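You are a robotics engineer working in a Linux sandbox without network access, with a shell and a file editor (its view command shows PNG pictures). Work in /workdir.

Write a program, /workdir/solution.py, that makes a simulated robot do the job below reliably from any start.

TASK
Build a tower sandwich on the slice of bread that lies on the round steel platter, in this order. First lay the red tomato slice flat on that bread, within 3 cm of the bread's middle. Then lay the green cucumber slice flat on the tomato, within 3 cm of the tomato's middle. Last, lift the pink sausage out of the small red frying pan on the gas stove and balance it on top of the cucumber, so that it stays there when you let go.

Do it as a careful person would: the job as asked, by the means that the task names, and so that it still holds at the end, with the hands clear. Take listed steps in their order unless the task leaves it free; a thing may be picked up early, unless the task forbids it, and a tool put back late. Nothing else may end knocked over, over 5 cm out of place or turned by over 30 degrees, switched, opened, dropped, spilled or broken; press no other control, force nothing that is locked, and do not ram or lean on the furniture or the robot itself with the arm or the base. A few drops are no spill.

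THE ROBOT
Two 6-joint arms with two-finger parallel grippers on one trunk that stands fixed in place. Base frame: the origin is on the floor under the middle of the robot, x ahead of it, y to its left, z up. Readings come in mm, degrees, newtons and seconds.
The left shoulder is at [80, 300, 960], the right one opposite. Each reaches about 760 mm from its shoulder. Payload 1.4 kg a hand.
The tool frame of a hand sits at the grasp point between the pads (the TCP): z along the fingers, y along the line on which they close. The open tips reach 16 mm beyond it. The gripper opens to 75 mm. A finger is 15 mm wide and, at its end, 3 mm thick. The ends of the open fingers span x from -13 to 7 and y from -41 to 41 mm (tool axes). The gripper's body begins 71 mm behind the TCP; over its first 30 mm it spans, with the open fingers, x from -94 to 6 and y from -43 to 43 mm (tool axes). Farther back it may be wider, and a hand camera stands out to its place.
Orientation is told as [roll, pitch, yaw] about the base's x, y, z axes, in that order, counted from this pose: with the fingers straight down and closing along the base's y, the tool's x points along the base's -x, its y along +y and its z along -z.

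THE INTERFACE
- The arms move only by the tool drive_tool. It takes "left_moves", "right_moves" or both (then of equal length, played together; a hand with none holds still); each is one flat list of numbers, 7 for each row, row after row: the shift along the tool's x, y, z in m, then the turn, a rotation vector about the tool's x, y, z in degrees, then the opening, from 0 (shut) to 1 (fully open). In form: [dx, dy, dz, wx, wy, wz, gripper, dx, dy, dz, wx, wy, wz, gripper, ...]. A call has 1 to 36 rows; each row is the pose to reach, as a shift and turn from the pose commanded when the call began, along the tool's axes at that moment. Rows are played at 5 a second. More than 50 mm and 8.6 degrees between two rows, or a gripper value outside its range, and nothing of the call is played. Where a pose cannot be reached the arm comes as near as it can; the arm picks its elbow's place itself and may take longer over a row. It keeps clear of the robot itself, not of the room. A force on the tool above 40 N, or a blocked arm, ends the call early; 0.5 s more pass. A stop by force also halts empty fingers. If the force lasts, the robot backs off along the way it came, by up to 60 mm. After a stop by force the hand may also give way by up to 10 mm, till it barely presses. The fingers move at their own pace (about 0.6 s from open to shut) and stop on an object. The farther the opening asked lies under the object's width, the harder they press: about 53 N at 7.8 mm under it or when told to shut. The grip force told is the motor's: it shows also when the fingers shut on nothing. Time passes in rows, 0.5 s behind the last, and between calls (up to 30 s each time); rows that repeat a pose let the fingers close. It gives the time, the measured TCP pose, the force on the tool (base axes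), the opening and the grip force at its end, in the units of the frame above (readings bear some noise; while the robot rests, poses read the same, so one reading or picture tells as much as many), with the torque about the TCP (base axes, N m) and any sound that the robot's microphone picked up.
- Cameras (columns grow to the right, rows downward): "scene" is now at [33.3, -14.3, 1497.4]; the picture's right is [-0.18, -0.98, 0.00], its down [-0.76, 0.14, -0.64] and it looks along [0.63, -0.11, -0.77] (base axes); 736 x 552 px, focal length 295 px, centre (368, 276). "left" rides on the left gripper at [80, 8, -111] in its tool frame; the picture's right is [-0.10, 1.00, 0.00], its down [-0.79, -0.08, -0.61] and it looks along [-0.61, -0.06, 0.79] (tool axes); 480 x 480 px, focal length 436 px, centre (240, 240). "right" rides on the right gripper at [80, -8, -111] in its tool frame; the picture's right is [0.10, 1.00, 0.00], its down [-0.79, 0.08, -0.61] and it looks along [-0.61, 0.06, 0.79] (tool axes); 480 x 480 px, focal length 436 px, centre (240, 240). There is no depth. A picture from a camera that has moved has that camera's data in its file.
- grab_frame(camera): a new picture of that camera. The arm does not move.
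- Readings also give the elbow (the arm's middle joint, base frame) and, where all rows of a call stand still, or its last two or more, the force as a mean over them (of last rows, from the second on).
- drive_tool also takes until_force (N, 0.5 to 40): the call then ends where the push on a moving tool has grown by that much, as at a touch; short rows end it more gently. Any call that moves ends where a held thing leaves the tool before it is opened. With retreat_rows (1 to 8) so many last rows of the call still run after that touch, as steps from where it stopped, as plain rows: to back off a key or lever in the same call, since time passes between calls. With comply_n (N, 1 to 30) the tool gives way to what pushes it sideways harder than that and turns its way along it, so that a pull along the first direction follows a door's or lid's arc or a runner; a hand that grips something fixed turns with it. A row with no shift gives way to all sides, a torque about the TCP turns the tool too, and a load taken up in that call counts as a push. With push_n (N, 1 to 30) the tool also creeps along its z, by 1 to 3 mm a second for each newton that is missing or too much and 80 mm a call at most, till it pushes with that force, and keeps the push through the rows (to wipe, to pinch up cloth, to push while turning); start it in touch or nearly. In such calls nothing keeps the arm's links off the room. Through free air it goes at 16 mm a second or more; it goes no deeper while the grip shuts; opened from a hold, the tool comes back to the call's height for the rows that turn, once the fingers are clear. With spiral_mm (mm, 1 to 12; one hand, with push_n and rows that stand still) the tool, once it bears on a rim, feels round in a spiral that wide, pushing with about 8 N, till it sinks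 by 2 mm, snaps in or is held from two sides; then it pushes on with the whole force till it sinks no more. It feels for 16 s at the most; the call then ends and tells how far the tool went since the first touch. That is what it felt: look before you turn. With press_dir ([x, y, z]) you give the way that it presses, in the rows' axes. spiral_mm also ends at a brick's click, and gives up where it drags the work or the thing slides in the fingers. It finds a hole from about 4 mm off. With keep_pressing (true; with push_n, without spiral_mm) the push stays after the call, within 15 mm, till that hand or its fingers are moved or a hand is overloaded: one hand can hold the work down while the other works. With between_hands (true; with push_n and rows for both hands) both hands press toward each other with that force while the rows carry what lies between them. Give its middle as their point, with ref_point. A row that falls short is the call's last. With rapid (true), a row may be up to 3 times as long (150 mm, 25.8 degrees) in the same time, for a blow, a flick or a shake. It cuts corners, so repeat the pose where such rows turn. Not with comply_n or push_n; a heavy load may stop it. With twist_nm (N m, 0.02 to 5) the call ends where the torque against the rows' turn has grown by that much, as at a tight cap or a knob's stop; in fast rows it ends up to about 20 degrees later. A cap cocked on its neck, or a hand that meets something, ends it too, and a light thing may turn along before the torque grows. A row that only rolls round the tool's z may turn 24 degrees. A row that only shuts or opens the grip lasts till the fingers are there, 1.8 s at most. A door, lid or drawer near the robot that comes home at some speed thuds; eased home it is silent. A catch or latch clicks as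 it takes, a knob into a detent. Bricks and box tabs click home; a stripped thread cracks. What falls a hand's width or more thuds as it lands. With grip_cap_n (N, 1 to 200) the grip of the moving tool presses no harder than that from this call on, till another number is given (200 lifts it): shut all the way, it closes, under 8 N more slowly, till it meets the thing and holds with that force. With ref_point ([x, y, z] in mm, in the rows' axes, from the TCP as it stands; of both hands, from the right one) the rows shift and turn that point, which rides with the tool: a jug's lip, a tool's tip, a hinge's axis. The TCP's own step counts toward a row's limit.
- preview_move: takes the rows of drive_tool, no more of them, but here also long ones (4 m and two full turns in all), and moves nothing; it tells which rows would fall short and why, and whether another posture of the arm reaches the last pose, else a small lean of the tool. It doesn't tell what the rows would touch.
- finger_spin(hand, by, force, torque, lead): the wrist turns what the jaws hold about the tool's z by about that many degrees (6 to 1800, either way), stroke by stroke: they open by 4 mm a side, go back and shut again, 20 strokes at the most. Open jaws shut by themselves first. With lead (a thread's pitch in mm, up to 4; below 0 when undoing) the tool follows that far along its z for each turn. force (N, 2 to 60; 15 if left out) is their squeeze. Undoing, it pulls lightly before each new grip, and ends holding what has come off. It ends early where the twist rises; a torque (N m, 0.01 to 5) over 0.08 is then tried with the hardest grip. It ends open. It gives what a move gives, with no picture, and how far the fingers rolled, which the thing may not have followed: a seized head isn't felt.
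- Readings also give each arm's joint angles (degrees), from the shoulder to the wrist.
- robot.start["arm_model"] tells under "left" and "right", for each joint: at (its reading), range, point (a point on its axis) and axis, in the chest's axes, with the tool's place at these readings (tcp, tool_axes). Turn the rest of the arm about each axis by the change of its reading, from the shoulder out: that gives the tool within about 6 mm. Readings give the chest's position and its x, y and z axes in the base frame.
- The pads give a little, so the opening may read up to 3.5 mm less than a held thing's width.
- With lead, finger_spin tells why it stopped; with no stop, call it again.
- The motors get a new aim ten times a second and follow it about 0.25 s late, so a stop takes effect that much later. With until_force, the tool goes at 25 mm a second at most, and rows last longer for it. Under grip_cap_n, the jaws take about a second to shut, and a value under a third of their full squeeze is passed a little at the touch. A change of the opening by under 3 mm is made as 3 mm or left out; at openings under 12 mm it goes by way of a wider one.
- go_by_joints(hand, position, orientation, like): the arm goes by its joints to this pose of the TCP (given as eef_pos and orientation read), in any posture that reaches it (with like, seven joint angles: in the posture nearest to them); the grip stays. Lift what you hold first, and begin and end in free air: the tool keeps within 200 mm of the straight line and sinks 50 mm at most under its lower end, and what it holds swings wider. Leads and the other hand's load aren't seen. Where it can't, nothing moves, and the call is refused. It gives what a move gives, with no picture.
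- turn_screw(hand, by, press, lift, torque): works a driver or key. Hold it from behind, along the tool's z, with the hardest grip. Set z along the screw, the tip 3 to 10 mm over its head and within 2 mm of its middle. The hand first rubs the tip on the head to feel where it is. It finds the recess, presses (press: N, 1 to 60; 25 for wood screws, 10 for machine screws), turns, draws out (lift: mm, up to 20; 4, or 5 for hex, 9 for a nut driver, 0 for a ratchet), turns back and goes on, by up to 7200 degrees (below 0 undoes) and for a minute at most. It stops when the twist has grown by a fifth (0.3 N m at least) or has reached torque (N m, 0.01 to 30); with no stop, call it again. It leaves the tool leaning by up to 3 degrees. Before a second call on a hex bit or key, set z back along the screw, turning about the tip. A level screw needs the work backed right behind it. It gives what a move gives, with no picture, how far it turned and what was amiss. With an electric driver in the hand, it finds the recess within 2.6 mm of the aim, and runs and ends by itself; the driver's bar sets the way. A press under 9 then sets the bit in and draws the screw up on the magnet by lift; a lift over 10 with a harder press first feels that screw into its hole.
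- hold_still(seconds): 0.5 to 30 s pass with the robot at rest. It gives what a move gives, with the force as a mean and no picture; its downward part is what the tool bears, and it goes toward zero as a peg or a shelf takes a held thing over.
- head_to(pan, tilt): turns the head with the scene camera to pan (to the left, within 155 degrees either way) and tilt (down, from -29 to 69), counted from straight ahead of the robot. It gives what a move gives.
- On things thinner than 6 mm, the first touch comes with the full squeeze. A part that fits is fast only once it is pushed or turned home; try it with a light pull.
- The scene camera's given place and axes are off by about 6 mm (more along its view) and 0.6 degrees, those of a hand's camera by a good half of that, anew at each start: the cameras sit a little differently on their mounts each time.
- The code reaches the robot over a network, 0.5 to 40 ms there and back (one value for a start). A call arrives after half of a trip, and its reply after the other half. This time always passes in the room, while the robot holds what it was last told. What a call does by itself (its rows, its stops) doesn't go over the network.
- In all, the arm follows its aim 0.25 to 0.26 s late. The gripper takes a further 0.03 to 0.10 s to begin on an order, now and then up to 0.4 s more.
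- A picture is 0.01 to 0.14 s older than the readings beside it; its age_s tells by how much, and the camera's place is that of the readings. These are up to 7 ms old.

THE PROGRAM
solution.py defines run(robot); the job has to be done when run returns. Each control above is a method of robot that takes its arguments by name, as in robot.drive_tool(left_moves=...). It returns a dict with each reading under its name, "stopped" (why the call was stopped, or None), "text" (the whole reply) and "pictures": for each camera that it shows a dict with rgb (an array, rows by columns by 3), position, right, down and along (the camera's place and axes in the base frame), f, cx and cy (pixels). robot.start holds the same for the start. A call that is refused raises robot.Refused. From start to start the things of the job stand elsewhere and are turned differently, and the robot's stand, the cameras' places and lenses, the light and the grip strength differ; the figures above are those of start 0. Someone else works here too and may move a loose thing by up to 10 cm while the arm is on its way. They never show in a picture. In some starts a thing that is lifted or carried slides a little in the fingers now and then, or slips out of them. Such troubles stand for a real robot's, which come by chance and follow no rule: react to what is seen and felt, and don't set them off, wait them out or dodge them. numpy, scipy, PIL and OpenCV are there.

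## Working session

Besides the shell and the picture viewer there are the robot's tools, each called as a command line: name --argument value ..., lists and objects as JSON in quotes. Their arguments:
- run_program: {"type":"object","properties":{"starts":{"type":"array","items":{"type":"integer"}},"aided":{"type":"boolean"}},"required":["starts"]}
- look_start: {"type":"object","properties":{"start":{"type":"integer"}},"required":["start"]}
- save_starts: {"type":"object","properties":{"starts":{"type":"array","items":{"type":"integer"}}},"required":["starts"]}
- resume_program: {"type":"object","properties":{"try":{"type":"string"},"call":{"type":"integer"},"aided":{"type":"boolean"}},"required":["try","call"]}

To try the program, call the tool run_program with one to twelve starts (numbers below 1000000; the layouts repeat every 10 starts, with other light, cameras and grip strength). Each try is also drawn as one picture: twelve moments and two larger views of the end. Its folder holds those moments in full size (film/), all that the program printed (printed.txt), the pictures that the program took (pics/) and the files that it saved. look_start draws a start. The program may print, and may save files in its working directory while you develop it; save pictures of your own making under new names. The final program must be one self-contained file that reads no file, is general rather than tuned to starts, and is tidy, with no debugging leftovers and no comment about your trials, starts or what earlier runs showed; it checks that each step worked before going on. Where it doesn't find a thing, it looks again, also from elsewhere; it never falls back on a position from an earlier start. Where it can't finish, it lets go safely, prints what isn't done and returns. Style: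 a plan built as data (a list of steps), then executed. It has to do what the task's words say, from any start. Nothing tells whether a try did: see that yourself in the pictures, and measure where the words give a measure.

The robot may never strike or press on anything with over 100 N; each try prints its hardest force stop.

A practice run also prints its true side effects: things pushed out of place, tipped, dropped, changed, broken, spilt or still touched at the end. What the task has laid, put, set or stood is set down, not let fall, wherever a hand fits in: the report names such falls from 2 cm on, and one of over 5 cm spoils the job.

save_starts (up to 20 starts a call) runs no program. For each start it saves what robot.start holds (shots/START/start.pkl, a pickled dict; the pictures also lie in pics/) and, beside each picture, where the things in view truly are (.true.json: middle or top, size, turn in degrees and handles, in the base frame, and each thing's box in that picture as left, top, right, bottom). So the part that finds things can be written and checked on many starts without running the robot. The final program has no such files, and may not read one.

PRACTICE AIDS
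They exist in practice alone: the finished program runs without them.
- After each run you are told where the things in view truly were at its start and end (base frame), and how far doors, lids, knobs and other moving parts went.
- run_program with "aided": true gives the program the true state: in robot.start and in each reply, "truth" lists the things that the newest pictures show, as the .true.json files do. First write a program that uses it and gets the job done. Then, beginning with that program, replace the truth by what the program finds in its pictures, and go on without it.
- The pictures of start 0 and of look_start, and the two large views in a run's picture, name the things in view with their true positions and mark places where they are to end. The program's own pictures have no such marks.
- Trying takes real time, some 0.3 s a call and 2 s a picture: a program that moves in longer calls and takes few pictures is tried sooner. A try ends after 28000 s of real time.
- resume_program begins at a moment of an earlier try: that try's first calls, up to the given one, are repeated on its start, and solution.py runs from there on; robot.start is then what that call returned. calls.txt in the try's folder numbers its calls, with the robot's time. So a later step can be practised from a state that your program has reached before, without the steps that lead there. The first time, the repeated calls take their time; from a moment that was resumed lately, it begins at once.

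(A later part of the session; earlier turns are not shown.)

```bash
cd /workdir/dev; ls; cat build.sh; wc -l p*.py harness.py; cat p1_things.py
```

```text
a1.py
base.py
build.sh
cal.py
cal2.py
cal3.py
col.py
data.py
desc.py
e1.py
e2.py
e3.py
e4.py
e5.py
e6.py
harness.py
k1.py
k2.py
lag.py
m1.py
m2.py
m3.py
m4.py
m5.py
mk5.sh
old1
p1_things.py
p2_vision.py
p3_arm.py
p4_kitchen.py
p5_cook.py
pics.py
res.py
sheet.py
show.py
side.py
t_far.py
t_fit.py
t_plan.py
t_scene.py
t_size.py
tr.py
v1.py
v2.py
#!/bin/sh
cd /workdir/dev
cat p1_things.py p2_vision.py p3_arm.py p4_kitchen.py p5_cook.py > ../solution.py
[ "$1" = final ] || cat harness.py >> ../solution.py
python3 -c "import ast;ast.parse(open('../solution.py').read())"; wc -l ../solution.py
  128 p1_things.py
  208 p2_vision.py
  197 p3_arm.py
  132 p4_kitchen.py
  445 p5_cook.py
   17 pics.py
   62 harness.py
 1189 total
"""Builds a tower sandwich: tomato on the bread, cucumber on the tomato, sausage on the cucumber.

The head camera tells roughly where things are, the hand camera guides the last centimetres, and
heights are found by touch. Lengths are in mm, angles in degrees, places in the base frame.
A hand pose is the array [x, y, z, yaw, tilt, lean]: with the last three at zero the fingers point
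down; tilt swings them ahead, lean lifts one finger above the other.
"""
from contextlib import suppress
from dataclasses import dataclass, replace

import cv2
import numpy as np
from scipy.optimize import least_squares
from scipy.spatial.transform import Rotation

UP = np.array([0.0, 0.0, 1.0])


# ---------------------------------------------------------------- the things and the plan

@dataclass(frozen=True)
class Kind:
    """A thing's colour and shape: a flat core of half sides `core`, grown by `radius`.

    The fingers hold it with the force `squeeze`, at an opening of about `pinched`.
    """
    name: str
    hue: tuple
    saturation: float
    radius: float
    height: float
    core: tuple = (0.0, 0.0)
    squeeze: float = 0.0
    pinched: float = 0.0
    rolls: bool = False
    pale: bool = False

    @property
    def width(self):
        return 2 * (self.radius + self.core[1])

    @property
    def half_length(self):
        return self.radius + self.core[0]

    def surface(self):
        """Points on the thing's outside, about its middle."""
        rings = [(1.0, -1.0), (1.0, 1.0)]
        if self.rolls:
            rings = [(np.cos(a), np.sin(a)) for a in np.linspace(-1.5, 1.5, 11)]
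        around = heading(np.arange(4, 360, 8))
        return np.vstack([around * self.radius * spread + np.sign(around) * [*self.core, 0]
                          + UP * rise * self.height / 2 for spread, rise in rings])


BREAD = Kind("bread", (31, 66), 0.08, 24.0, 2.0, core=(31.0, 31.0), pale=True)
TOMATO = Kind("tomato slice", (0, 13), 0.27, 27.8, 8.0, squeeze=2.5, pinched=50.0)
CUCUMBER = Kind("cucumber slice", (58, 150), 0.11, 20.0, 6.0, squeeze=1.2, pinched=40.0)
SAUSAGE = Kind("sausage", (10.5, 25), 0.2, 9.5, 19.0, core=(30.5, 0.0), squeeze=4.5, pinched=12.0, rolls=True)
JUG = Kind("jug", (-15, 4), 0.25, 32.0, 85.0)
FOOD = (BREAD, TOMATO, CUCUMBER, SAUSAGE)


@dataclass(frozen=True)
class Step:
    """Lay `thing` on `base`, with its middle at most `tolerance` from the middle of the base."""
    thing: Kind
    base: Kind
    tolerance: float


PLAN = [
    Step(TOMATO, BREAD, 22.0),
    Step(CUCUMBER, TOMATO, 16.0),
    Step(SAUSAGE, CUCUMBER, 19.0),
]

# Nominal sizes of the kitchenware; they give first guesses and room to keep, no more.
WORKTOP = 800.0
BOARD_TOP, BREAD_TOP = WORKTOP + 14, WORKTOP + 30
PLATTER_RIM, PLATTER_RADIUS = WORKTOP + 37, 112.0
STOVE_TOP, GRILL_TOP, BACK_ROW_TOP = WORKTOP + 70, WORKTOP + 150, WORKTOP + 330
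PAN_FLOOR, PAN_RIM, PAN_RADIUS = WORKTOP + 93, WORKTOP + 130, 95.0
HANDLE_HEIGHT, HANDLE_END = WORKTOP + 137, 245.0
JUG_TOP, JUG_RADIUS = WORKTOP + 200, 60.0

HOVER_GAP, LOOKING_GAP, RELEASE_GAP = 34.0, 15.0, 5.0
STEEPEST_HOVER_VIEW = 42.0
MOST_TRIES = 12


class Trouble(Exception):
    """A part of a step did not work; the step may be tried again."""


def lying_on(kind):
    """The kinds that the plan lays over this one."""
    return [step.thing for index, step in enumerate(PLAN) if kind in [earlier.base for earlier in PLAN[:index + 1]]]


def stack_height(kind):
    """Height of the top of this kind in the finished sandwich."""
    return BREAD_TOP + sum(layer.height for layer in FOOD[1:FOOD.index(kind) + 1])


def heading(yaw):
    """Level unit vector(s) of the given yaw."""
    angle = np.radians(yaw)
    return np.stack([np.cos(angle), np.sin(angle), np.zeros_like(angle)], axis=-1)


def bearing(vector):
    return np.degrees(np.arctan2(vector[..., 1], vector[..., 0]))


def wrap(angle, period=360):
    return (angle + period / 2) % period - period / 2


def apart(a, b):
    """Level distance of two places."""
    return float(np.hypot(a[0] - b[0], a[1] - b[1]))


def grid(*axes):
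    """Every combination of the given values, as one flat array for each axis."""
    return [values.ravel() for values in np.meshgrid(*axes)]
```

```bash
cd /workdir/dev; cat p2_vision.py
```

```text
# ---------------------------------------------------------------- seeing

SLANT, FRINGE = 3.0, 0.4


@dataclass
class Sighting:
    """Where a thing was seen; `spread` is the covariance of its middle as the camera sees it."""
    kind: Kind
    middle: np.ndarray
    yaw: float = 0.0
    match: float = 1.0
    spread: np.ndarray = None

    @property
    def top(self):
        return self.middle[2] + self.kind.height / 2

    @property
    def foot(self):
        return self.middle[2] - self.kind.height / 2


class View:
    """A white-balanced picture with its camera. `hidden` marks pixels that may hide a thing."""
    DIRECTIONS = heading(np.arange(0, 360, 10))[:, :2].T

    def __init__(self, picture):
        self.origin = np.array(picture["position"], float)
        self.axes = np.array([picture["right"], picture["down"], picture["along"]], float)
        self.focal = picture["f"]
        self.centre = np.array([picture["cx"], picture["cy"]]) - 0.5
        rgb = cv2.GaussianBlur(picture["rgb"].astype(np.float32), (0, 0), 0.7)
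        self.grey = rgb.mean(axis=2)
        self.washed_out = rgb.min(axis=2) > 232
        hsv = cv2.cvtColor(rgb / self.colour_cast(rgb) / 255, cv2.COLOR_RGB2HSV)
        self.hue, self.saturation, self.value = wrap(hsv[..., 0]), hsv[..., 1], hsv[..., 2]
        self.hidden = np.ones(self.grey.shape, np.uint8)
        self.hidden[1:-1, 1:-1] = 0

    @staticmethod
    def colour_cast(rgb):
        """The colour that the many grey surfaces have in this picture."""
        pixels = rgb[::3, ::3].reshape(-1, 3)
        pixels = pixels[(pixels.min(axis=1) > 45) & (pixels.max(axis=1) < 245)]
        tints = pixels / pixels.mean(axis=1, keepdims=True)
        cast = np.ones(3, np.float32)
        for tolerance in (0.13, 0.08, 0.05):
            near = np.abs(tints - cast).max(axis=1) < tolerance
            if near.sum() > 50:
                cast = np.median(tints[near], axis=0)
        return cast

    def project(self, points):
        local = (points - self.origin) @ self.axes.T
        return self.centre + self.focal * local[..., :2] / np.maximum(local[..., 2:], 1.0)

    def ray(self, pixel):
        return np.append((pixel - self.centre) / self.focal, 1.0) @ self.axes

    def at_height(self, seen, height):
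        """The sighting, slid along its line of sight to this height."""
        ray = seen.middle - self.origin
        return replace(seen, middle=self.origin + ray * (height - self.origin[2]) / ray[2])

    def as_far_as(self, seen, place):
        """The sighting, slid along its line of sight to the distance of this place."""
        ray = seen.middle - self.origin
        ray *= np.linalg.norm(place - self.origin) / np.linalg.norm(ray)
        spread = np.eye(3) * np.linalg.eigvalsh(seen.spread).min()
        return replace(seen, middle=self.origin + ray, spread=spread)

    def sample(self, image, points):
        u, v = np.moveaxis(np.rint(self.project(points)).astype(int), -1, 0)
        return image[np.clip(v, 0, image.shape[0] - 1), np.clip(u, 0, image.shape[1] - 1)]

    def shadow_of(self, points):
        """Mask of the pixels that the convex hull of these points covers."""
        mask = np.zeros_like(self.hidden)
        corners = np.clip(np.rint(self.project(points)), -5000, 5000).astype(np.int32)
        return cv2.fillConvexPoly(mask, cv2.convexHull(corners), 1)

    def coloured(self, kind, scale):
        """Mask of the kind's colour, rid of fringes; `scale` is in pixels per mm."""
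        mask = ((self.hue > kind.hue[0]) & (self.hue < kind.hue[1]) & ~self.washed_out
                & (self.saturation * np.minimum(2 * self.value, 1) > kind.saturation))
        fringe = np.clip(1.2 * scale, 1, 3)
        if kind.pale:
            mask = (mask & (self.value > 0.45)) | (self.grey > 225)
            fringe = 6 * scale
        brush = cv2.getStructuringElement(cv2.MORPH_ELLIPSE, (2 * int(fringe) + 1,) * 2)
        return cv2.morphologyEx(mask.astype(np.uint8), cv2.MORPH_OPEN, brush)

    def find(self, kind, guess, slack, within, cover=(), least=0.5):
        """Things of this kind at most `within` from `guess`, the best match first.

        `slack` tells how sure the guess is, sideways and in height. Kinds in `cover` may hide
        a part of the thing. At least the share `least` of its outline has to match.
        """
        scale = self.focal / np.linalg.norm(guess - self.origin)
        mask = self.coloured(kind, scale)
        hidden = self.hidden.copy()
        for other in cover:
            hidden |= self.coloured(other, scale) & (1 - mask)
        hidden = cv2.dilate(hidden, np.ones((2 * int(1.5 * scale) + 3,) * 2, np.uint8))
        count, labels, stats, _ = cv2.connectedComponentsWithStats(mask)
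        sizes = stats[:, cv2.CC_STAT_AREA] / (kind.width * kind.half_length * scale ** 2)
        blobs = [labels == k for k in range(1, count) if 0.04 < sizes[k] < 12]
        zone = self.shadow_of(guess + kind.surface() * 1.5) > 0
        parts = [blob for blob in blobs if (blob & zone).sum() > 0.5 * blob.sum()]
        if len(parts) > 1:
            blobs.append(np.any(parts, axis=0))
        found = [self.fit(kind, blob, hidden, guess, slack) for blob in blobs]
        found = [seen for seen in found
                 if seen and seen.match >= least and apart(seen.middle, guess) <= within]
        return sorted(found, key=lambda seen: -seen.match)

    def fit(self, kind, blob, hidden, guess, slack):
        """Places the kind's shape so that it reaches as far as the blob in every direction.

        Besides place and yaw, a small slant of the thing and a fringe round the blob are fitted.
        """
        pixels = np.argwhere(blob)[:, ::-1]
        extent = pixels @ self.DIRECTIONS
        outermost = pixels[extent.argmax(axis=0)]
        visible = hidden[outermost[:, 1], outermost[:, 0]] == 0
        if visible.mean() < 0.3:
            return None
        reach = extent.max(axis=0)[visible] + 0.3
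        size = np.ptp(extent, axis=0).max()
        noise = 0.45 + 0.008 * size
        surface = kind.surface()
        expected = np.array([*guess, 0, 0, 0, 0])
        leeway = np.array([slack[0] / 3, slack[0] / 3, slack[1] / 3, np.inf, SLANT, SLANT, FRINGE])

        def turn(state):
            return Rotation.from_euler("zxy", state[3:6], degrees=True)

        def shape(state):
            return state[:3] + turn(state).apply(surface)

        def misfit(state):
            outline = (self.project(shape(state)) @ self.DIRECTIONS[:, visible]).max(axis=0)
            return (outline + state[6] - reach) / noise

        def residuals(state):
            gaps = misfit(state)
            return np.append(np.sign(gaps) * np.sqrt(np.log1p(gaps ** 2)), (state - expected) / leeway)

        ray = self.ray((pixels.min(axis=0) + pixels.max(axis=0)) / 2)
        depths = [2 * kind.half_length * self.focal / size, (guess - self.origin) @ self.axes[2]]
        if ray[2] * (guess[2] - self.origin[2]) > 0:
            depths.append((guess[2] - self.origin[2]) / ray[2])
        yaws = np.arange(0, 180, 15) if kind.core[0] else [0]
        starts = [np.array([*self.origin + depth * ray, yaw, 0, 0, 0]) for depth in depths for yaw in yaws]
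        start = min(starts, key=lambda state: np.sum(residuals(state) ** 2))
        state = start + least_squares(lambda change: residuals(start + change), 0 * start, max_nfev=40).x
        open_to_view = self.shadow_of(shape(state)) > hidden
        if not open_to_view.any() or (blob | self.washed_out)[open_to_view].mean() < 0.35:
            return None
        match = np.sum(np.abs(misfit(state)) < 2.2) / max(visible.sum(), 0.65 * len(visible))
        doubt = (0.03 + 4 / size) * (state[:3] - self.origin)
        spread = np.outer(doubt, doubt) + np.eye(3) * (0.025 * kind.half_length / max(match, 0.1) ** 2) ** 2
        return Sighting(kind, state[:3], state[3], match, spread)

    def find_rim(self, near, height, radius, within):
        """Middle and contrast of the level circle with the clearest edge all the way round."""
        steps = np.arange(-within, within + 1, 4.0)
        middles = np.array([[near[0] + x, near[1] + y, height] for x in steps for y in steps
                            if np.hypot(x, y) <= within])
        around = heading(np.arange(0, 360, 6))
        rings = np.array([self.sample(self.grey, middles[:, None] + (radius + offset) * around)
                          for offset in (-5, -2.5, 0, 2.5, 5)])
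        contrast = np.quantile(np.ptp(rings, axis=0) / rings.max(axis=0).clip(20), 0.2, axis=1)
        return middles[contrast.argmax()], contrast.max()

    def find_handle(self, pan):
        """Yaw of the red handle that leaves this pan, and the share of it that is red."""
        yaws = np.arange(0, 360, 1.0)
        along = np.linspace(PAN_RADIUS + 30, HANDLE_END - 10, 14)[:, None]
        points = [pan[0], pan[1], HANDLE_HEIGHT] + along * heading(yaws)[:, None]
        red = (self.hue > -20) & (self.hue < 5) & (self.saturation > 0.45)
        share = self.sample(red, points).mean(axis=1)
        best = share >= 0.9 * share.max()
        return bearing(heading(yaws[best]).mean(axis=0)), share.max()


class Gauge:
    """Joins what the cameras tell of the hand position at which the load rests on its base.

    Each reading compares the two things within one picture, so that the errors of that camera's
    own place drop out. A camera's newest reading replaces its last.
    """

    def __init__(self, guess):
        self.readings = {"guess": (guess, np.diag([40.0, 40.0, 8.0]) ** 2)}

    def note(self, camera, hand, held, base):
        way = base.middle - held.middle + UP * (base.kind.height + held.kind.height) / 2
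        spread = held.spread + base.spread + np.eye(3) * (0.05 * (held.middle[2] - base.middle[2])) ** 2
        self.readings[camera] = hand[:3] + way, spread

    def position(self):
        places, spreads = map(np.array, zip(*self.readings.values()))
        weights = np.linalg.inv(spreads)
        return np.linalg.solve(weights.sum(axis=0), np.einsum("nij,nj->i", weights, places))
```

```bash
cd /workdir/dev; cat p3_arm.py
```

```text
# ---------------------------------------------------------------- the arms

FINGERS_DOWN = np.diag([-1.0, 1.0, -1.0])
FULL_OPENING = 75.0
HAND_CAMERA = np.array([80.0, 0.0, -111.0])


def make_poses(places, yaw, tilt, lean):
    angles = np.stack(np.broadcast_arrays(yaw, tilt, lean), axis=-1)
    return np.concatenate(np.broadcast_arrays(places, angles), axis=-1).astype(float)


def tool_axes(poses):
    """The tool's axes, as columns, at the given pose(s)."""
    angles = poses[..., [3, 5, 4]] * [1, 1, -1]
    return Rotation.from_euler("ZXY", angles, degrees=True).as_matrix() @ FINGERS_DOWN


def on_hand(poses, points):
    """Where these tool-frame points are at the given pose(s)."""
    return poses[..., None, :3] + points @ np.swapaxes(tool_axes(poses), -1, -2)


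def shifted(poses, shift):
    return np.concatenate([poses[..., :3] + shift, poses[..., 3:]], axis=-1)


def raised(poses, rise, back=0.0):
    """Poses lifted in the plane of the pads; a tilted hand draws back by the share `back`."""
    yaw, tilt, lean = np.moveaxis(poses[..., 3:, None], -2, 0)
    way = (UP + np.tan(np.radians(lean)) * heading(yaw[..., 0] - 90)
           - back * np.sin(np.radians(tilt)) * heading(yaw[..., 0]))
    return shifted(poses, rise * way)


def finger_corners(opening, side):
    """Tool-frame corners of one finger: its tip's two first, then those of its root."""
    inner = opening / 2
    return np.array([[7, inner + 2, 16], [-8, inner + 2, 16], [6, inner + 27, -60], [-90, inner + 27, -60],
                     [6, inner, -60], [-90, inner, -60]]) * [1, side, 1]


def hand_shape(opening):
    """Balls (x, y, z, radius in the tool frame) that outline the right hand and its camera."""
    edges = [((0, -4, -140, 8), (87, -9, -120, 8)), ((-44, 0, -125, 35), (-44, 0, -195, 45))]
    for side in (-1, 1):
        front, rear, front_root, rear_root = np.c_[finger_corners(opening, side)[:4], np.zeros(4)]
        edges += [(front, front_root), (rear, rear_root), (front_root, rear_root),
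                  (front_root, (6, 43 * side, -100, 0)), (rear_root, (-94, 43 * side, -100, 0)),
                  ((2, 39 * side, -97, 4), (2, 0, -97, 4))]
    return np.vstack([np.linspace(a, b, 7) for a, b in edges] + [(87, -9, -120, 19)])


class Linkage:
    """The arm's joints, to tell which poses it reaches."""
    JOINTS = [0, 1, 3, 4, 5, 6]
    ELBOW = 2

    def __init__(self, start, side):
        model = start["arm_model"][side]
        chest, axes = np.array(start["chest position"]), np.array(start["chest axes"])
        self.rest, self.limits, pivots, hinges = (np.array(model[key])[self.JOINTS]
                                                  for key in ("at", "range", "point", "axis"))
        self.pivots = chest + pivots @ axes
        self.hinges = hinges @ axes / np.linalg.norm(hinges, axis=1, keepdims=True)
        self.tcp = chest + np.array(model["tcp"]) @ axes
        self.tool = Rotation.from_matrix((np.array(model["tool_axes"]) @ axes).T).as_matrix()
        self.base = self.pivots[0] * [1, 1, 0]

    def forward(self, angles):
        """The TCP, the tool's axes and the Jacobian for each row of joint angles."""
        turn, shift = np.tile(np.eye(3), (len(angles), 1, 1)), np.zeros((len(angles), 3))
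        pivots, hinges = [], []
        for pivot, hinge, change in zip(self.pivots, self.hinges, np.radians(angles - self.rest).T):
            pivots.append(turn @ pivot + shift)
            hinges.append(turn @ hinge)
            turn = turn @ Rotation.from_rotvec(change[:, None] * hinge).as_matrix()
            shift = pivots[-1] - turn @ pivot
        tcp = turn @ self.tcp + shift
        jacobian = np.concatenate([np.cross(hinges, tcp - np.array(pivots)), 200 * np.array(hinges)], axis=2)
        return tcp, turn @ self.tool, jacobian.transpose(1, 2, 0)

    def reaches(self, poses, spare):
        """Which poses are reached with `spare` degrees left in each joint and a bent elbow."""
        low, high = self.limits[:, 0] + spare, self.limits[:, 1] - spare
        low[self.ELBOW] = 15 + 3.5 * spare
        angles = np.tile(self.rest, (len(poses), 1))
        angles[:, 0] += self.hinges[0, 2] * (bearing(poses[:, :3] - self.base) - bearing(self.tcp - self.base))
        wanted = tool_axes(poses)
        for _ in range(16):
            tcp, tool, jacobian = self.forward(angles)
            twist = Rotation.from_matrix(wanted @ tool.transpose(0, 2, 1)).as_rotvec()
            error = np.c_[poses[:, :3] - tcp, 200 * twist]
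            transposed = jacobian.transpose(0, 2, 1)
            step = np.linalg.solve(transposed @ jacobian + 100 * np.eye(6), transposed @ error[..., None])[..., 0]
            step /= np.maximum(1, 2.5 * np.abs(step).max(axis=1, keepdims=True))
            angles = np.clip(angles + np.degrees(step), low, high)
        return np.linalg.norm(error, axis=1) < 1


class Arm:
    """Drives one arm. `aim` is the pose last commanded, `pose` the one last measured."""

    def __init__(self, robot, side):
        self.robot, self.side = robot, side
        self.linkage = Linkage(robot.start, side)
        self.base = self.linkage.base
        self.read(robot.start)
        self.aim, self.opening = self.pose, FULL_OPENING

    def read(self, reply):
        turn = Rotation.from_euler("xyz", reply[f"{self.side}_orientation"], degrees=True)
        yaw, lean, pitch = turn.as_euler("ZXY", degrees=True)
        self.pose = np.array([*reply[f"{self.side}_eef_pos"], yaw, -pitch, lean])
        self.width, self.squeeze = reply[f"{self.side}_width"], reply[f"{self.side}_gripper_force"]

    def azimuth(self, places):
        return bearing(places[..., :3] - self.base)

    def drive(self, *path, stride=30.0, rest=0, **options):
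        """Moves the aim through these poses, and rests there for `rest` rows."""
        poses = [self.aim]
        for pose in path:
            change = np.abs(pose - poses[-1])
            rows = max(np.linalg.norm(change[:3]) / stride, change[3:].sum() / 8, 1)
            poses += list(np.linspace(poses[-1], pose, int(np.ceil(rows)) + 1)[1:])
        poses = np.array(poses[1:] + poses[-1:] * rest)
        for batch in np.array_split(poses, int(np.ceil(len(poses) / 36))):
            axes = tool_axes(self.aim)
            rows = np.c_[(batch[:, :3] - self.aim[:3]) @ axes / 1000,
                         Rotation.from_matrix(axes.T @ tool_axes(batch)).as_rotvec(degrees=True),
                         np.full(len(batch), self.opening / FULL_OPENING)]
            reply = self.robot.drive_tool(**{f"{self.side}_moves": rows.ravel().tolist()}, **options)
            self.read(reply)
            self.aim = batch[-1]
            if reply["stopped"] or "out of reach" in reply["text"]:
                self.aim = self.pose
            if reply["stopped"]:
                raise Trouble(reply["stopped"].split(";")[0])

    def set_opening(self, opening, rest=2, force=4.0):
        self.opening = float(np.clip(opening, 0, FULL_OPENING))
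        self.drive(self.aim, rest=rest, grip_cap_n=force)

    def pinch(self, kind):
        """Closes the fingers slowly on a soft thing; tells if they hold it."""
        self.set_opening(kind.width + 7, rest=1)
        for extra in (0, 0, 0, 1, 2):
            before = self.width
            self.set_opening(0, force=kind.squeeze + extra)
            if before - 1 < self.width < kind.width + 3:
                break
        return self.holds(kind)

    def holds(self, kind):
        return kind.pinched - 6 < self.width < kind.width + 3

    def descend(self, pose, beyond=0.0):
        """Lowers the hand in small steps to this pose, or up to `beyond` past it; tells if it was stopped.

        A stopped hand is left resting lightly on what it met. The farther the arm is stretched,
        the longer the hand may stick even in free air.
        """
        self.drive(self.aim + raised(pose, np.clip(self.pose[2] - pose[2], 5, 16)) - self.pose)
        lowest, patience = pose[2] - beyond, 3 + apart(pose, self.base) / 62
        trail = [(self.aim[2], self.pose[2])]
        while self.pose[2] > lowest + 0.7 and len(trail) < 30:
            drift = raised(pose, self.pose[2] - pose[2]) - self.pose
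            steering = 0.6 if self.pose[2] > pose[2] + 5 or not beyond else 0.2
            step = np.clip(self.pose[2] - lowest, 1.5, 3.0)
            self.drive(raised(self.aim + steering * drift * [1, 1, 0, 0, 0, 0], -step))
            trail.append((self.aim[2], self.pose[2]))
            earlier = np.array([entry for entry in trail if entry[0] > self.aim[2] + patience - 0.5])
            if len(earlier) and self.pose[2] > earlier[:, 1].min() - 2:
                free_lag = np.median(earlier[:, 1] - earlier[:, 0])
                self.drive(raised(self.aim, self.pose[2] - free_lag - self.aim[2] + 0.5))
                return True
        return False

    def touch_down(self, pose):
        """Sets the fingertips lightly on the hard surface near this pose."""
        if not self.descend(pose, beyond=24):
            raise Trouble("the fingers met nothing where they should have touched down")

    def ease_down(self, pose):
        """Lowers the hand to this pose in free air; it backs off if it meets anything."""
        if self.descend(pose):
            self.drive(raised(self.aim, 5))

    def drawn_in(self, azimuth, tilt=0.0):
        """Pose(s) near the arm's foot and high above the worktop."""
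        return make_poses(self.base + 235 * heading(azimuth) + UP * 1020, azimuth, tilt, 0.0)

    def swing(self, azimuth, tilt=0.0):
        """Turns the drawn-in arm to this azimuth."""
        self.drive(*self.drawn_in(np.linspace(self.azimuth(self.aim), azimuth, 10)[1:], tilt), rest=1)
```

```bash
cd /workdir/dev; cat p4_kitchen.py harness.py
```

```text
# ---------------------------------------------------------------- the room to move in

@dataclass
class Obstacle:
    """All that lies within `radius` of a level line, or of a ring round it, between two heights."""
    start: np.ndarray
    end: np.ndarray
    top: float
    radius: float = 0.0
    ring: float = 0.0
    bottom: float = 0.0

    def distance(self, points):
        line, offset = (self.end - self.start)[:2], points[..., :2] - self.start[:2]
        along = np.clip(offset @ line / max(line @ line, 1), 0, 1)
        beside = np.abs(np.linalg.norm(offset - along[..., None] * line, axis=-1) - self.ring) - self.radius
        above = np.maximum(points[..., 2] - self.top, self.bottom - points[..., 2])
        return np.hypot(beside.clip(0), above.clip(0)) + np.maximum(beside, above).clip(max=0)


class Kitchen:
    """What has been seen where, and how much room it leaves the arm."""

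    def __init__(self, base):
        self.base = base
        self.things = {}
        self.misses = []
        self.platter = self.pan = self.stove = self.lookout = None
        self.handle_yaw = 180.0

    def in_pan(self, place):
        return self.pan is not None and apart(place, self.pan) < PAN_RADIUS

    def on_stove(self, place):
        return self.stove is not None and place[0] > self.stove[0] - 138 and -330 < place[1] - self.stove[1] < 150

    def on_platter(self, place):
        return self.platter is not None and apart(place, self.platter) < PLATTER_RADIUS

    def note(self, view, seen):
        """Takes a new sighting of a known thing, and of the pan if it lies in there."""
        last = self.things[seen.kind].middle
        if self.in_pan(last):
            near = self.pan + (seen.middle - last) * (apart(seen.middle, last) < 45)
            rim = seen.foot + PAN_RIM - PAN_FLOOR
            pan, contrast = view.find_rim(near, rim, PAN_RADIUS, 24)
            self.pan = pan if contrast > 0.2 else np.append(near[:2], rim)
        self.things[seen.kind] = seen

    def candidates(self, view, kind, foot, height_slack, **options):
        """Sightings before the arm, or near where the thing was; those that came to nothing come last."""
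        place, within = (self.things[kind].middle, 140) if kind in self.things else (self.base + [380, 0, 0], 480)
        guess = np.append(place[:2], foot + kind.height / 2)
        found = view.find(kind, guess, (np.inf, height_slack), within, **options)
        return sorted((seen for seen in found if seen.middle[0] > self.base[0] + 90), key=lambda seen: -seen.match
                      + 0.25 * sum(kind is missed.kind and apart(seen.middle, missed.middle) < 25
                                   for missed in self.misses))

    def recognise(self, view, kind, height_slack):
        """Finds a thing anywhere in the view, and notes the platter or pan that it lies on."""
        if kind is BREAD:
            slices = [(seen, *view.find_rim(seen.middle, PLATTER_RIM, PLATTER_RADIUS, 40))
                      for seen in self.candidates(view, kind, BREAD_TOP - kind.height, height_slack)]
            seen, platter, contrast = max(slices, key=lambda entry: entry[2], default=(None, None, 0))
            if contrast < 0.1:
                return None
            self.platter = platter
            return seen
        if kind is SAUSAGE:
            for seen in self.candidates(view, kind, PAN_FLOOR, height_slack):
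                pan, contrast = view.find_rim(seen.middle, PAN_RIM, PAN_RADIUS, 64)
                handle_yaw, redness = view.find_handle(pan)
                if contrast > 0.15 and redness > 0.6:
                    self.pan, self.handle_yaw = pan, handle_yaw
                    self.stove = pan if self.stove is None else self.stove
                    return seen
            if self.pan is None:
                return None
        found = self.candidates(view, kind, BOARD_TOP - 7, height_slack, cover=lying_on(kind),
                                least=0.3 if kind is JUG else 0.7)
        return self.settled(view, found[0]) if found else None

    def settled(self, view, seen):
        """Slides a sighting along its line of sight onto the first raised support that this meets."""
        for foot, holds in ((PAN_FLOOR, self.in_pan), (STOVE_TOP, self.on_stove), (BREAD_TOP, self.on_platter)):
            slid = view.at_height(seen, foot + seen.kind.height / 2)
            if seen.kind is not JUG and holds(slid.middle):
                return slid
        return seen

    def obstacles(self, ignoring):
        """The arms' own feet, the watching hand, the kitchenware, and the food but for `ignoring`."""
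        platter, pan, found = self.platter, self.pan, []
        for foot in (self.base, self.base * [1, -1, 1]):
            found += [Obstacle(foot, foot, 1010, 70), Obstacle(foot + [0, -60, 0], foot + [0, 60, 0], 865, 112)]
        if self.lookout is not None:
            tip, wrist = on_hand(self.lookout, np.array([[0, 0, 0], [0, 0, -260]]))
            found.append(Obstacle(tip, wrist, np.inf, 60, bottom=tip[2] - 35))
        if platter is not None:
            found.append(Obstacle(platter, platter, PLATTER_RIM, ring=PLATTER_RADIUS))
        if pan is not None:
            found.append(Obstacle(pan, pan, pan[2], 3, ring=PAN_RADIUS - 3))
            for start, rise in ((PAN_RADIUS + 10, 4), (PAN_RADIUS + 55, 13), (PAN_RADIUS + 80, 21)):
                ends = pan + np.outer([start, HANDLE_END], heading(self.handle_yaw))
                found.append(Obstacle(*ends, pan[2] + rise, 12, bottom=pan[2] - 20))
            for start, end, top in (((-138, 150), (-138, -330), STOVE_TOP), ((-123, 154), (-123, 700), GRILL_TOP),
                                    ((-123, 154), (200, 154), GRILL_TOP), ((-50, 165), (-50, 700), BACK_ROW_TOP),
                                    ((-123, -330), (-123, -800), BACK_ROW_TOP)):
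                found.append(Obstacle(self.stove[:2] + start, self.stove[:2] + end, top))
            found.append(Obstacle(self.stove + [20, 0, 0], self.stove + [20, -200, 0], STOVE_TOP, 145))
        for kind, seen in self.things.items():
            if kind is JUG:
                found.append(Obstacle(seen.middle, seen.middle, JUG_TOP, JUG_RADIUS))
            elif kind not in ignoring:
                half = (kind.core[0] - kind.core[1]) * heading(seen.yaw)
                radius = kind.radius + 1.2 * kind.core[1]
                found.append(Obstacle(seen.middle - half, seen.middle + half, seen.top, radius))
        return found

    def clearance(self, poses, balls, ignoring=(), floor=WORKTOP):
        """The least room round these tool-frame balls at each pose."""
        points = on_hand(poses, balls[:, :3])
        gaps = [obstacle.distance(points) for obstacle in self.obstacles(ignoring)] + [points[..., 2] - floor]
        return (np.min(gaps, axis=0) - balls[:, 3]).min(axis=-1)

    def in_sight(self, cameras, seen):
        """Whether no kitchenware stands between each camera and the ends of the thing."""
        ends = seen.middle + np.outer([-1, 1], seen.kind.half_length * heading(seen.yaw))
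        lines = np.linspace(ends, cameras[:, None], 30)[2:]
        return np.min([obstacle.distance(lines) for obstacle in self.obstacles(FOOD)], axis=(0, 1, 3)) > 5




# ======== development harness
import pickle, traceback
np.set_printoptions(suppress=True, precision=1, linewidth=200)
_run = run
LOG = []; TRUTH = {}; DBG = open('debug.txt', 'w')
def dbg(*a): print(*a, file=DBG, flush=True)
NAMES = {'slice of tomato': TOMATO, 'slice of cucumber': CUCUMBER, 'sausage': SAUSAGE, 'slice of bread': BREAD}
class Spy:
    def __init__(s, r): s.r = r; s.start = r.start; s.Refused = r.Refused; s.n = 0
    def __getattr__(s, name):
        def call(**kw):
            out = getattr(s.r, name)(**kw); s.n += 1
            for t in out.get('truth') or []:
                if t['name'] in NAMES and not ('bread' in t['name'] and (t['centre'][2] > 900 or t['centre'][1] > 200)):
                    TRUTH[NAMES[t['name']]] = np.array(t['centre'])
            LOG.append(dict(out, call=name, n=s.n))
            if name == 'grab_frame': dbg(f'#{s.n} pic', kw['camera'])
            if name == 'drive_tool':
                s.last = out
                if out['stopped'] or 'reach' in out['text'] or 'short' in out['text'] or 'other arm' in out['text'] or 'sound' in out['text']: dbg(f'#{s.n} !!', out['stopped'], [l for l in out['text'].split('\n') if 'reach' in l or 'short' in l or 'other arm' in l or 'sound' in l])
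            return out
        return call
def _wrap(cls, name, show):
    f = getattr(cls, name)
    def g(self, *a, **k):
        try: out = f(self, *a, **k)
        except Trouble as e: dbg(name, 'TROUBLE', e); raise
        show(self, out, *a, **k); return out
    setattr(cls, name, g)
def _seen(s): return None if s is None else f'{s.middle} y{s.yaw:.0f} m{s.match:.2f} err{s.middle - TRUTH[s.kind] if s.kind in TRUTH else ""}'
_wrap(Arm, 'drive', lambda s, o, *a, **k: s.side == 'right' and dbg(f'  #{s.robot.n} t{s.robot.last["t"]:.0f} at', s.pose, 'lag', (s.pose - s.aim)[:3], 'w', s.width, 'F', s.robot.last['right_ft_force'], s.robot.last['right_gripper_force']))
_wrap(Kitchen, 'recognise', lambda s, o, v, kind, *a: dbg('recognise', kind.name, _seen(o)))
_wrap(Cook, 'sight', lambda s, o, v, kind, *a: dbg('sight', kind.name, _seen(o)))
_wrap(Planner, 'grip', lambda s, o, *a, **k: dbg('GRIP', o))
_wrap(Planner, 'viewpoint', lambda s, o, *a: dbg('VIEW', o))
_wrap(Planner, 'path', lambda s, o, *a: dbg('PATH', len(o), 'zmax', max(p[2] for p in o).round()))
def _gauge(s, o, cam, hand, held, base):
    B = np.array([heading(hand[3]), heading(hand[3] + 90), UP]); rest = {TOMATO: 10.5, CUCUMBER: 7, SAUSAGE: 13.5}[held.kind]
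    true = hand[:3] + TRUTH[base.kind] + UP * rest - TRUTH[held.kind]
    dbg('GAUGE', held.kind.name[:3], cam, f'gap{hand[2] - true[2]:.0f} m{held.match:.1f}/{base.match:.1f}', 'this', B @ (s.readings[cam][0] - true), 'all', B @ (s.position() - true))
_wrap(Gauge, 'note', _gauge)
_wrap(Arm, 'pinch', lambda s, o, k: dbg('PINCH', k.name[:3], o, s.width, s.squeeze, 'moved', TRUTH[k] - LASTDOWN.get(k, 0)))
LASTDOWN = {}; GA = []
def _ga(cam):
    def f(s, o, gauge, *a):
        GA.append(dict(cam=cam, n=s.robot.n, load=(s.load.kind.name, s.load.grip, s.load.middle), pose=s.arm.pose, width=s.arm.width, left=s.left_arm.pose, things={k.name: v.middle.copy() for k, v in s.things.items()}, truth={k.name: v for k, v in TRUTH.items()}, gauge=id(gauge), guess=gauge.readings['guess'][0]))
        pickle.dump(GA, open('ga.pkl', 'wb'))
    return f
_wrap(Cook, 'gauge_from_side', _ga('side')); _wrap(Cook, 'gauge_from_above', _ga('above'))
_wrap(Kitchen, 'note', lambda s, o, v, seen: s.in_pan(seen.middle) and dbg('PAN', s.pan - seen.middle))
def _down(s, o, p, *a, **k):
    LASTDOWN.update(TRUTH)
    dbg('DOWN', s.pose, 'off', (s.pose - p)[:3], f'press {o*1:.1f} tip {lowest_tip(s.pose, s.width):.1f}', {k.name[:3]: v.tolist() for k, v in TRUTH.items() if apart(v, s.pose) < 70})
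_wrap(Arm, 'descend', _down)
_wrap(Cook, 'inspect', lambda s, o, st, *a: dbg('INSPECT', st.thing.name, o, {k.name[:3]: v.tolist() for k, v in TRUTH.items() if apart(v, TRUTH.get(BREAD, v)) < 130}))
def run(robot):
    spy = Spy(robot)
    try: _run(spy)
    except Exception: traceback.print_exc(); dbg(traceback.format_exc())
    pickle.dump([robot.start] + LOG, open('log.pkl', 'wb'))
```

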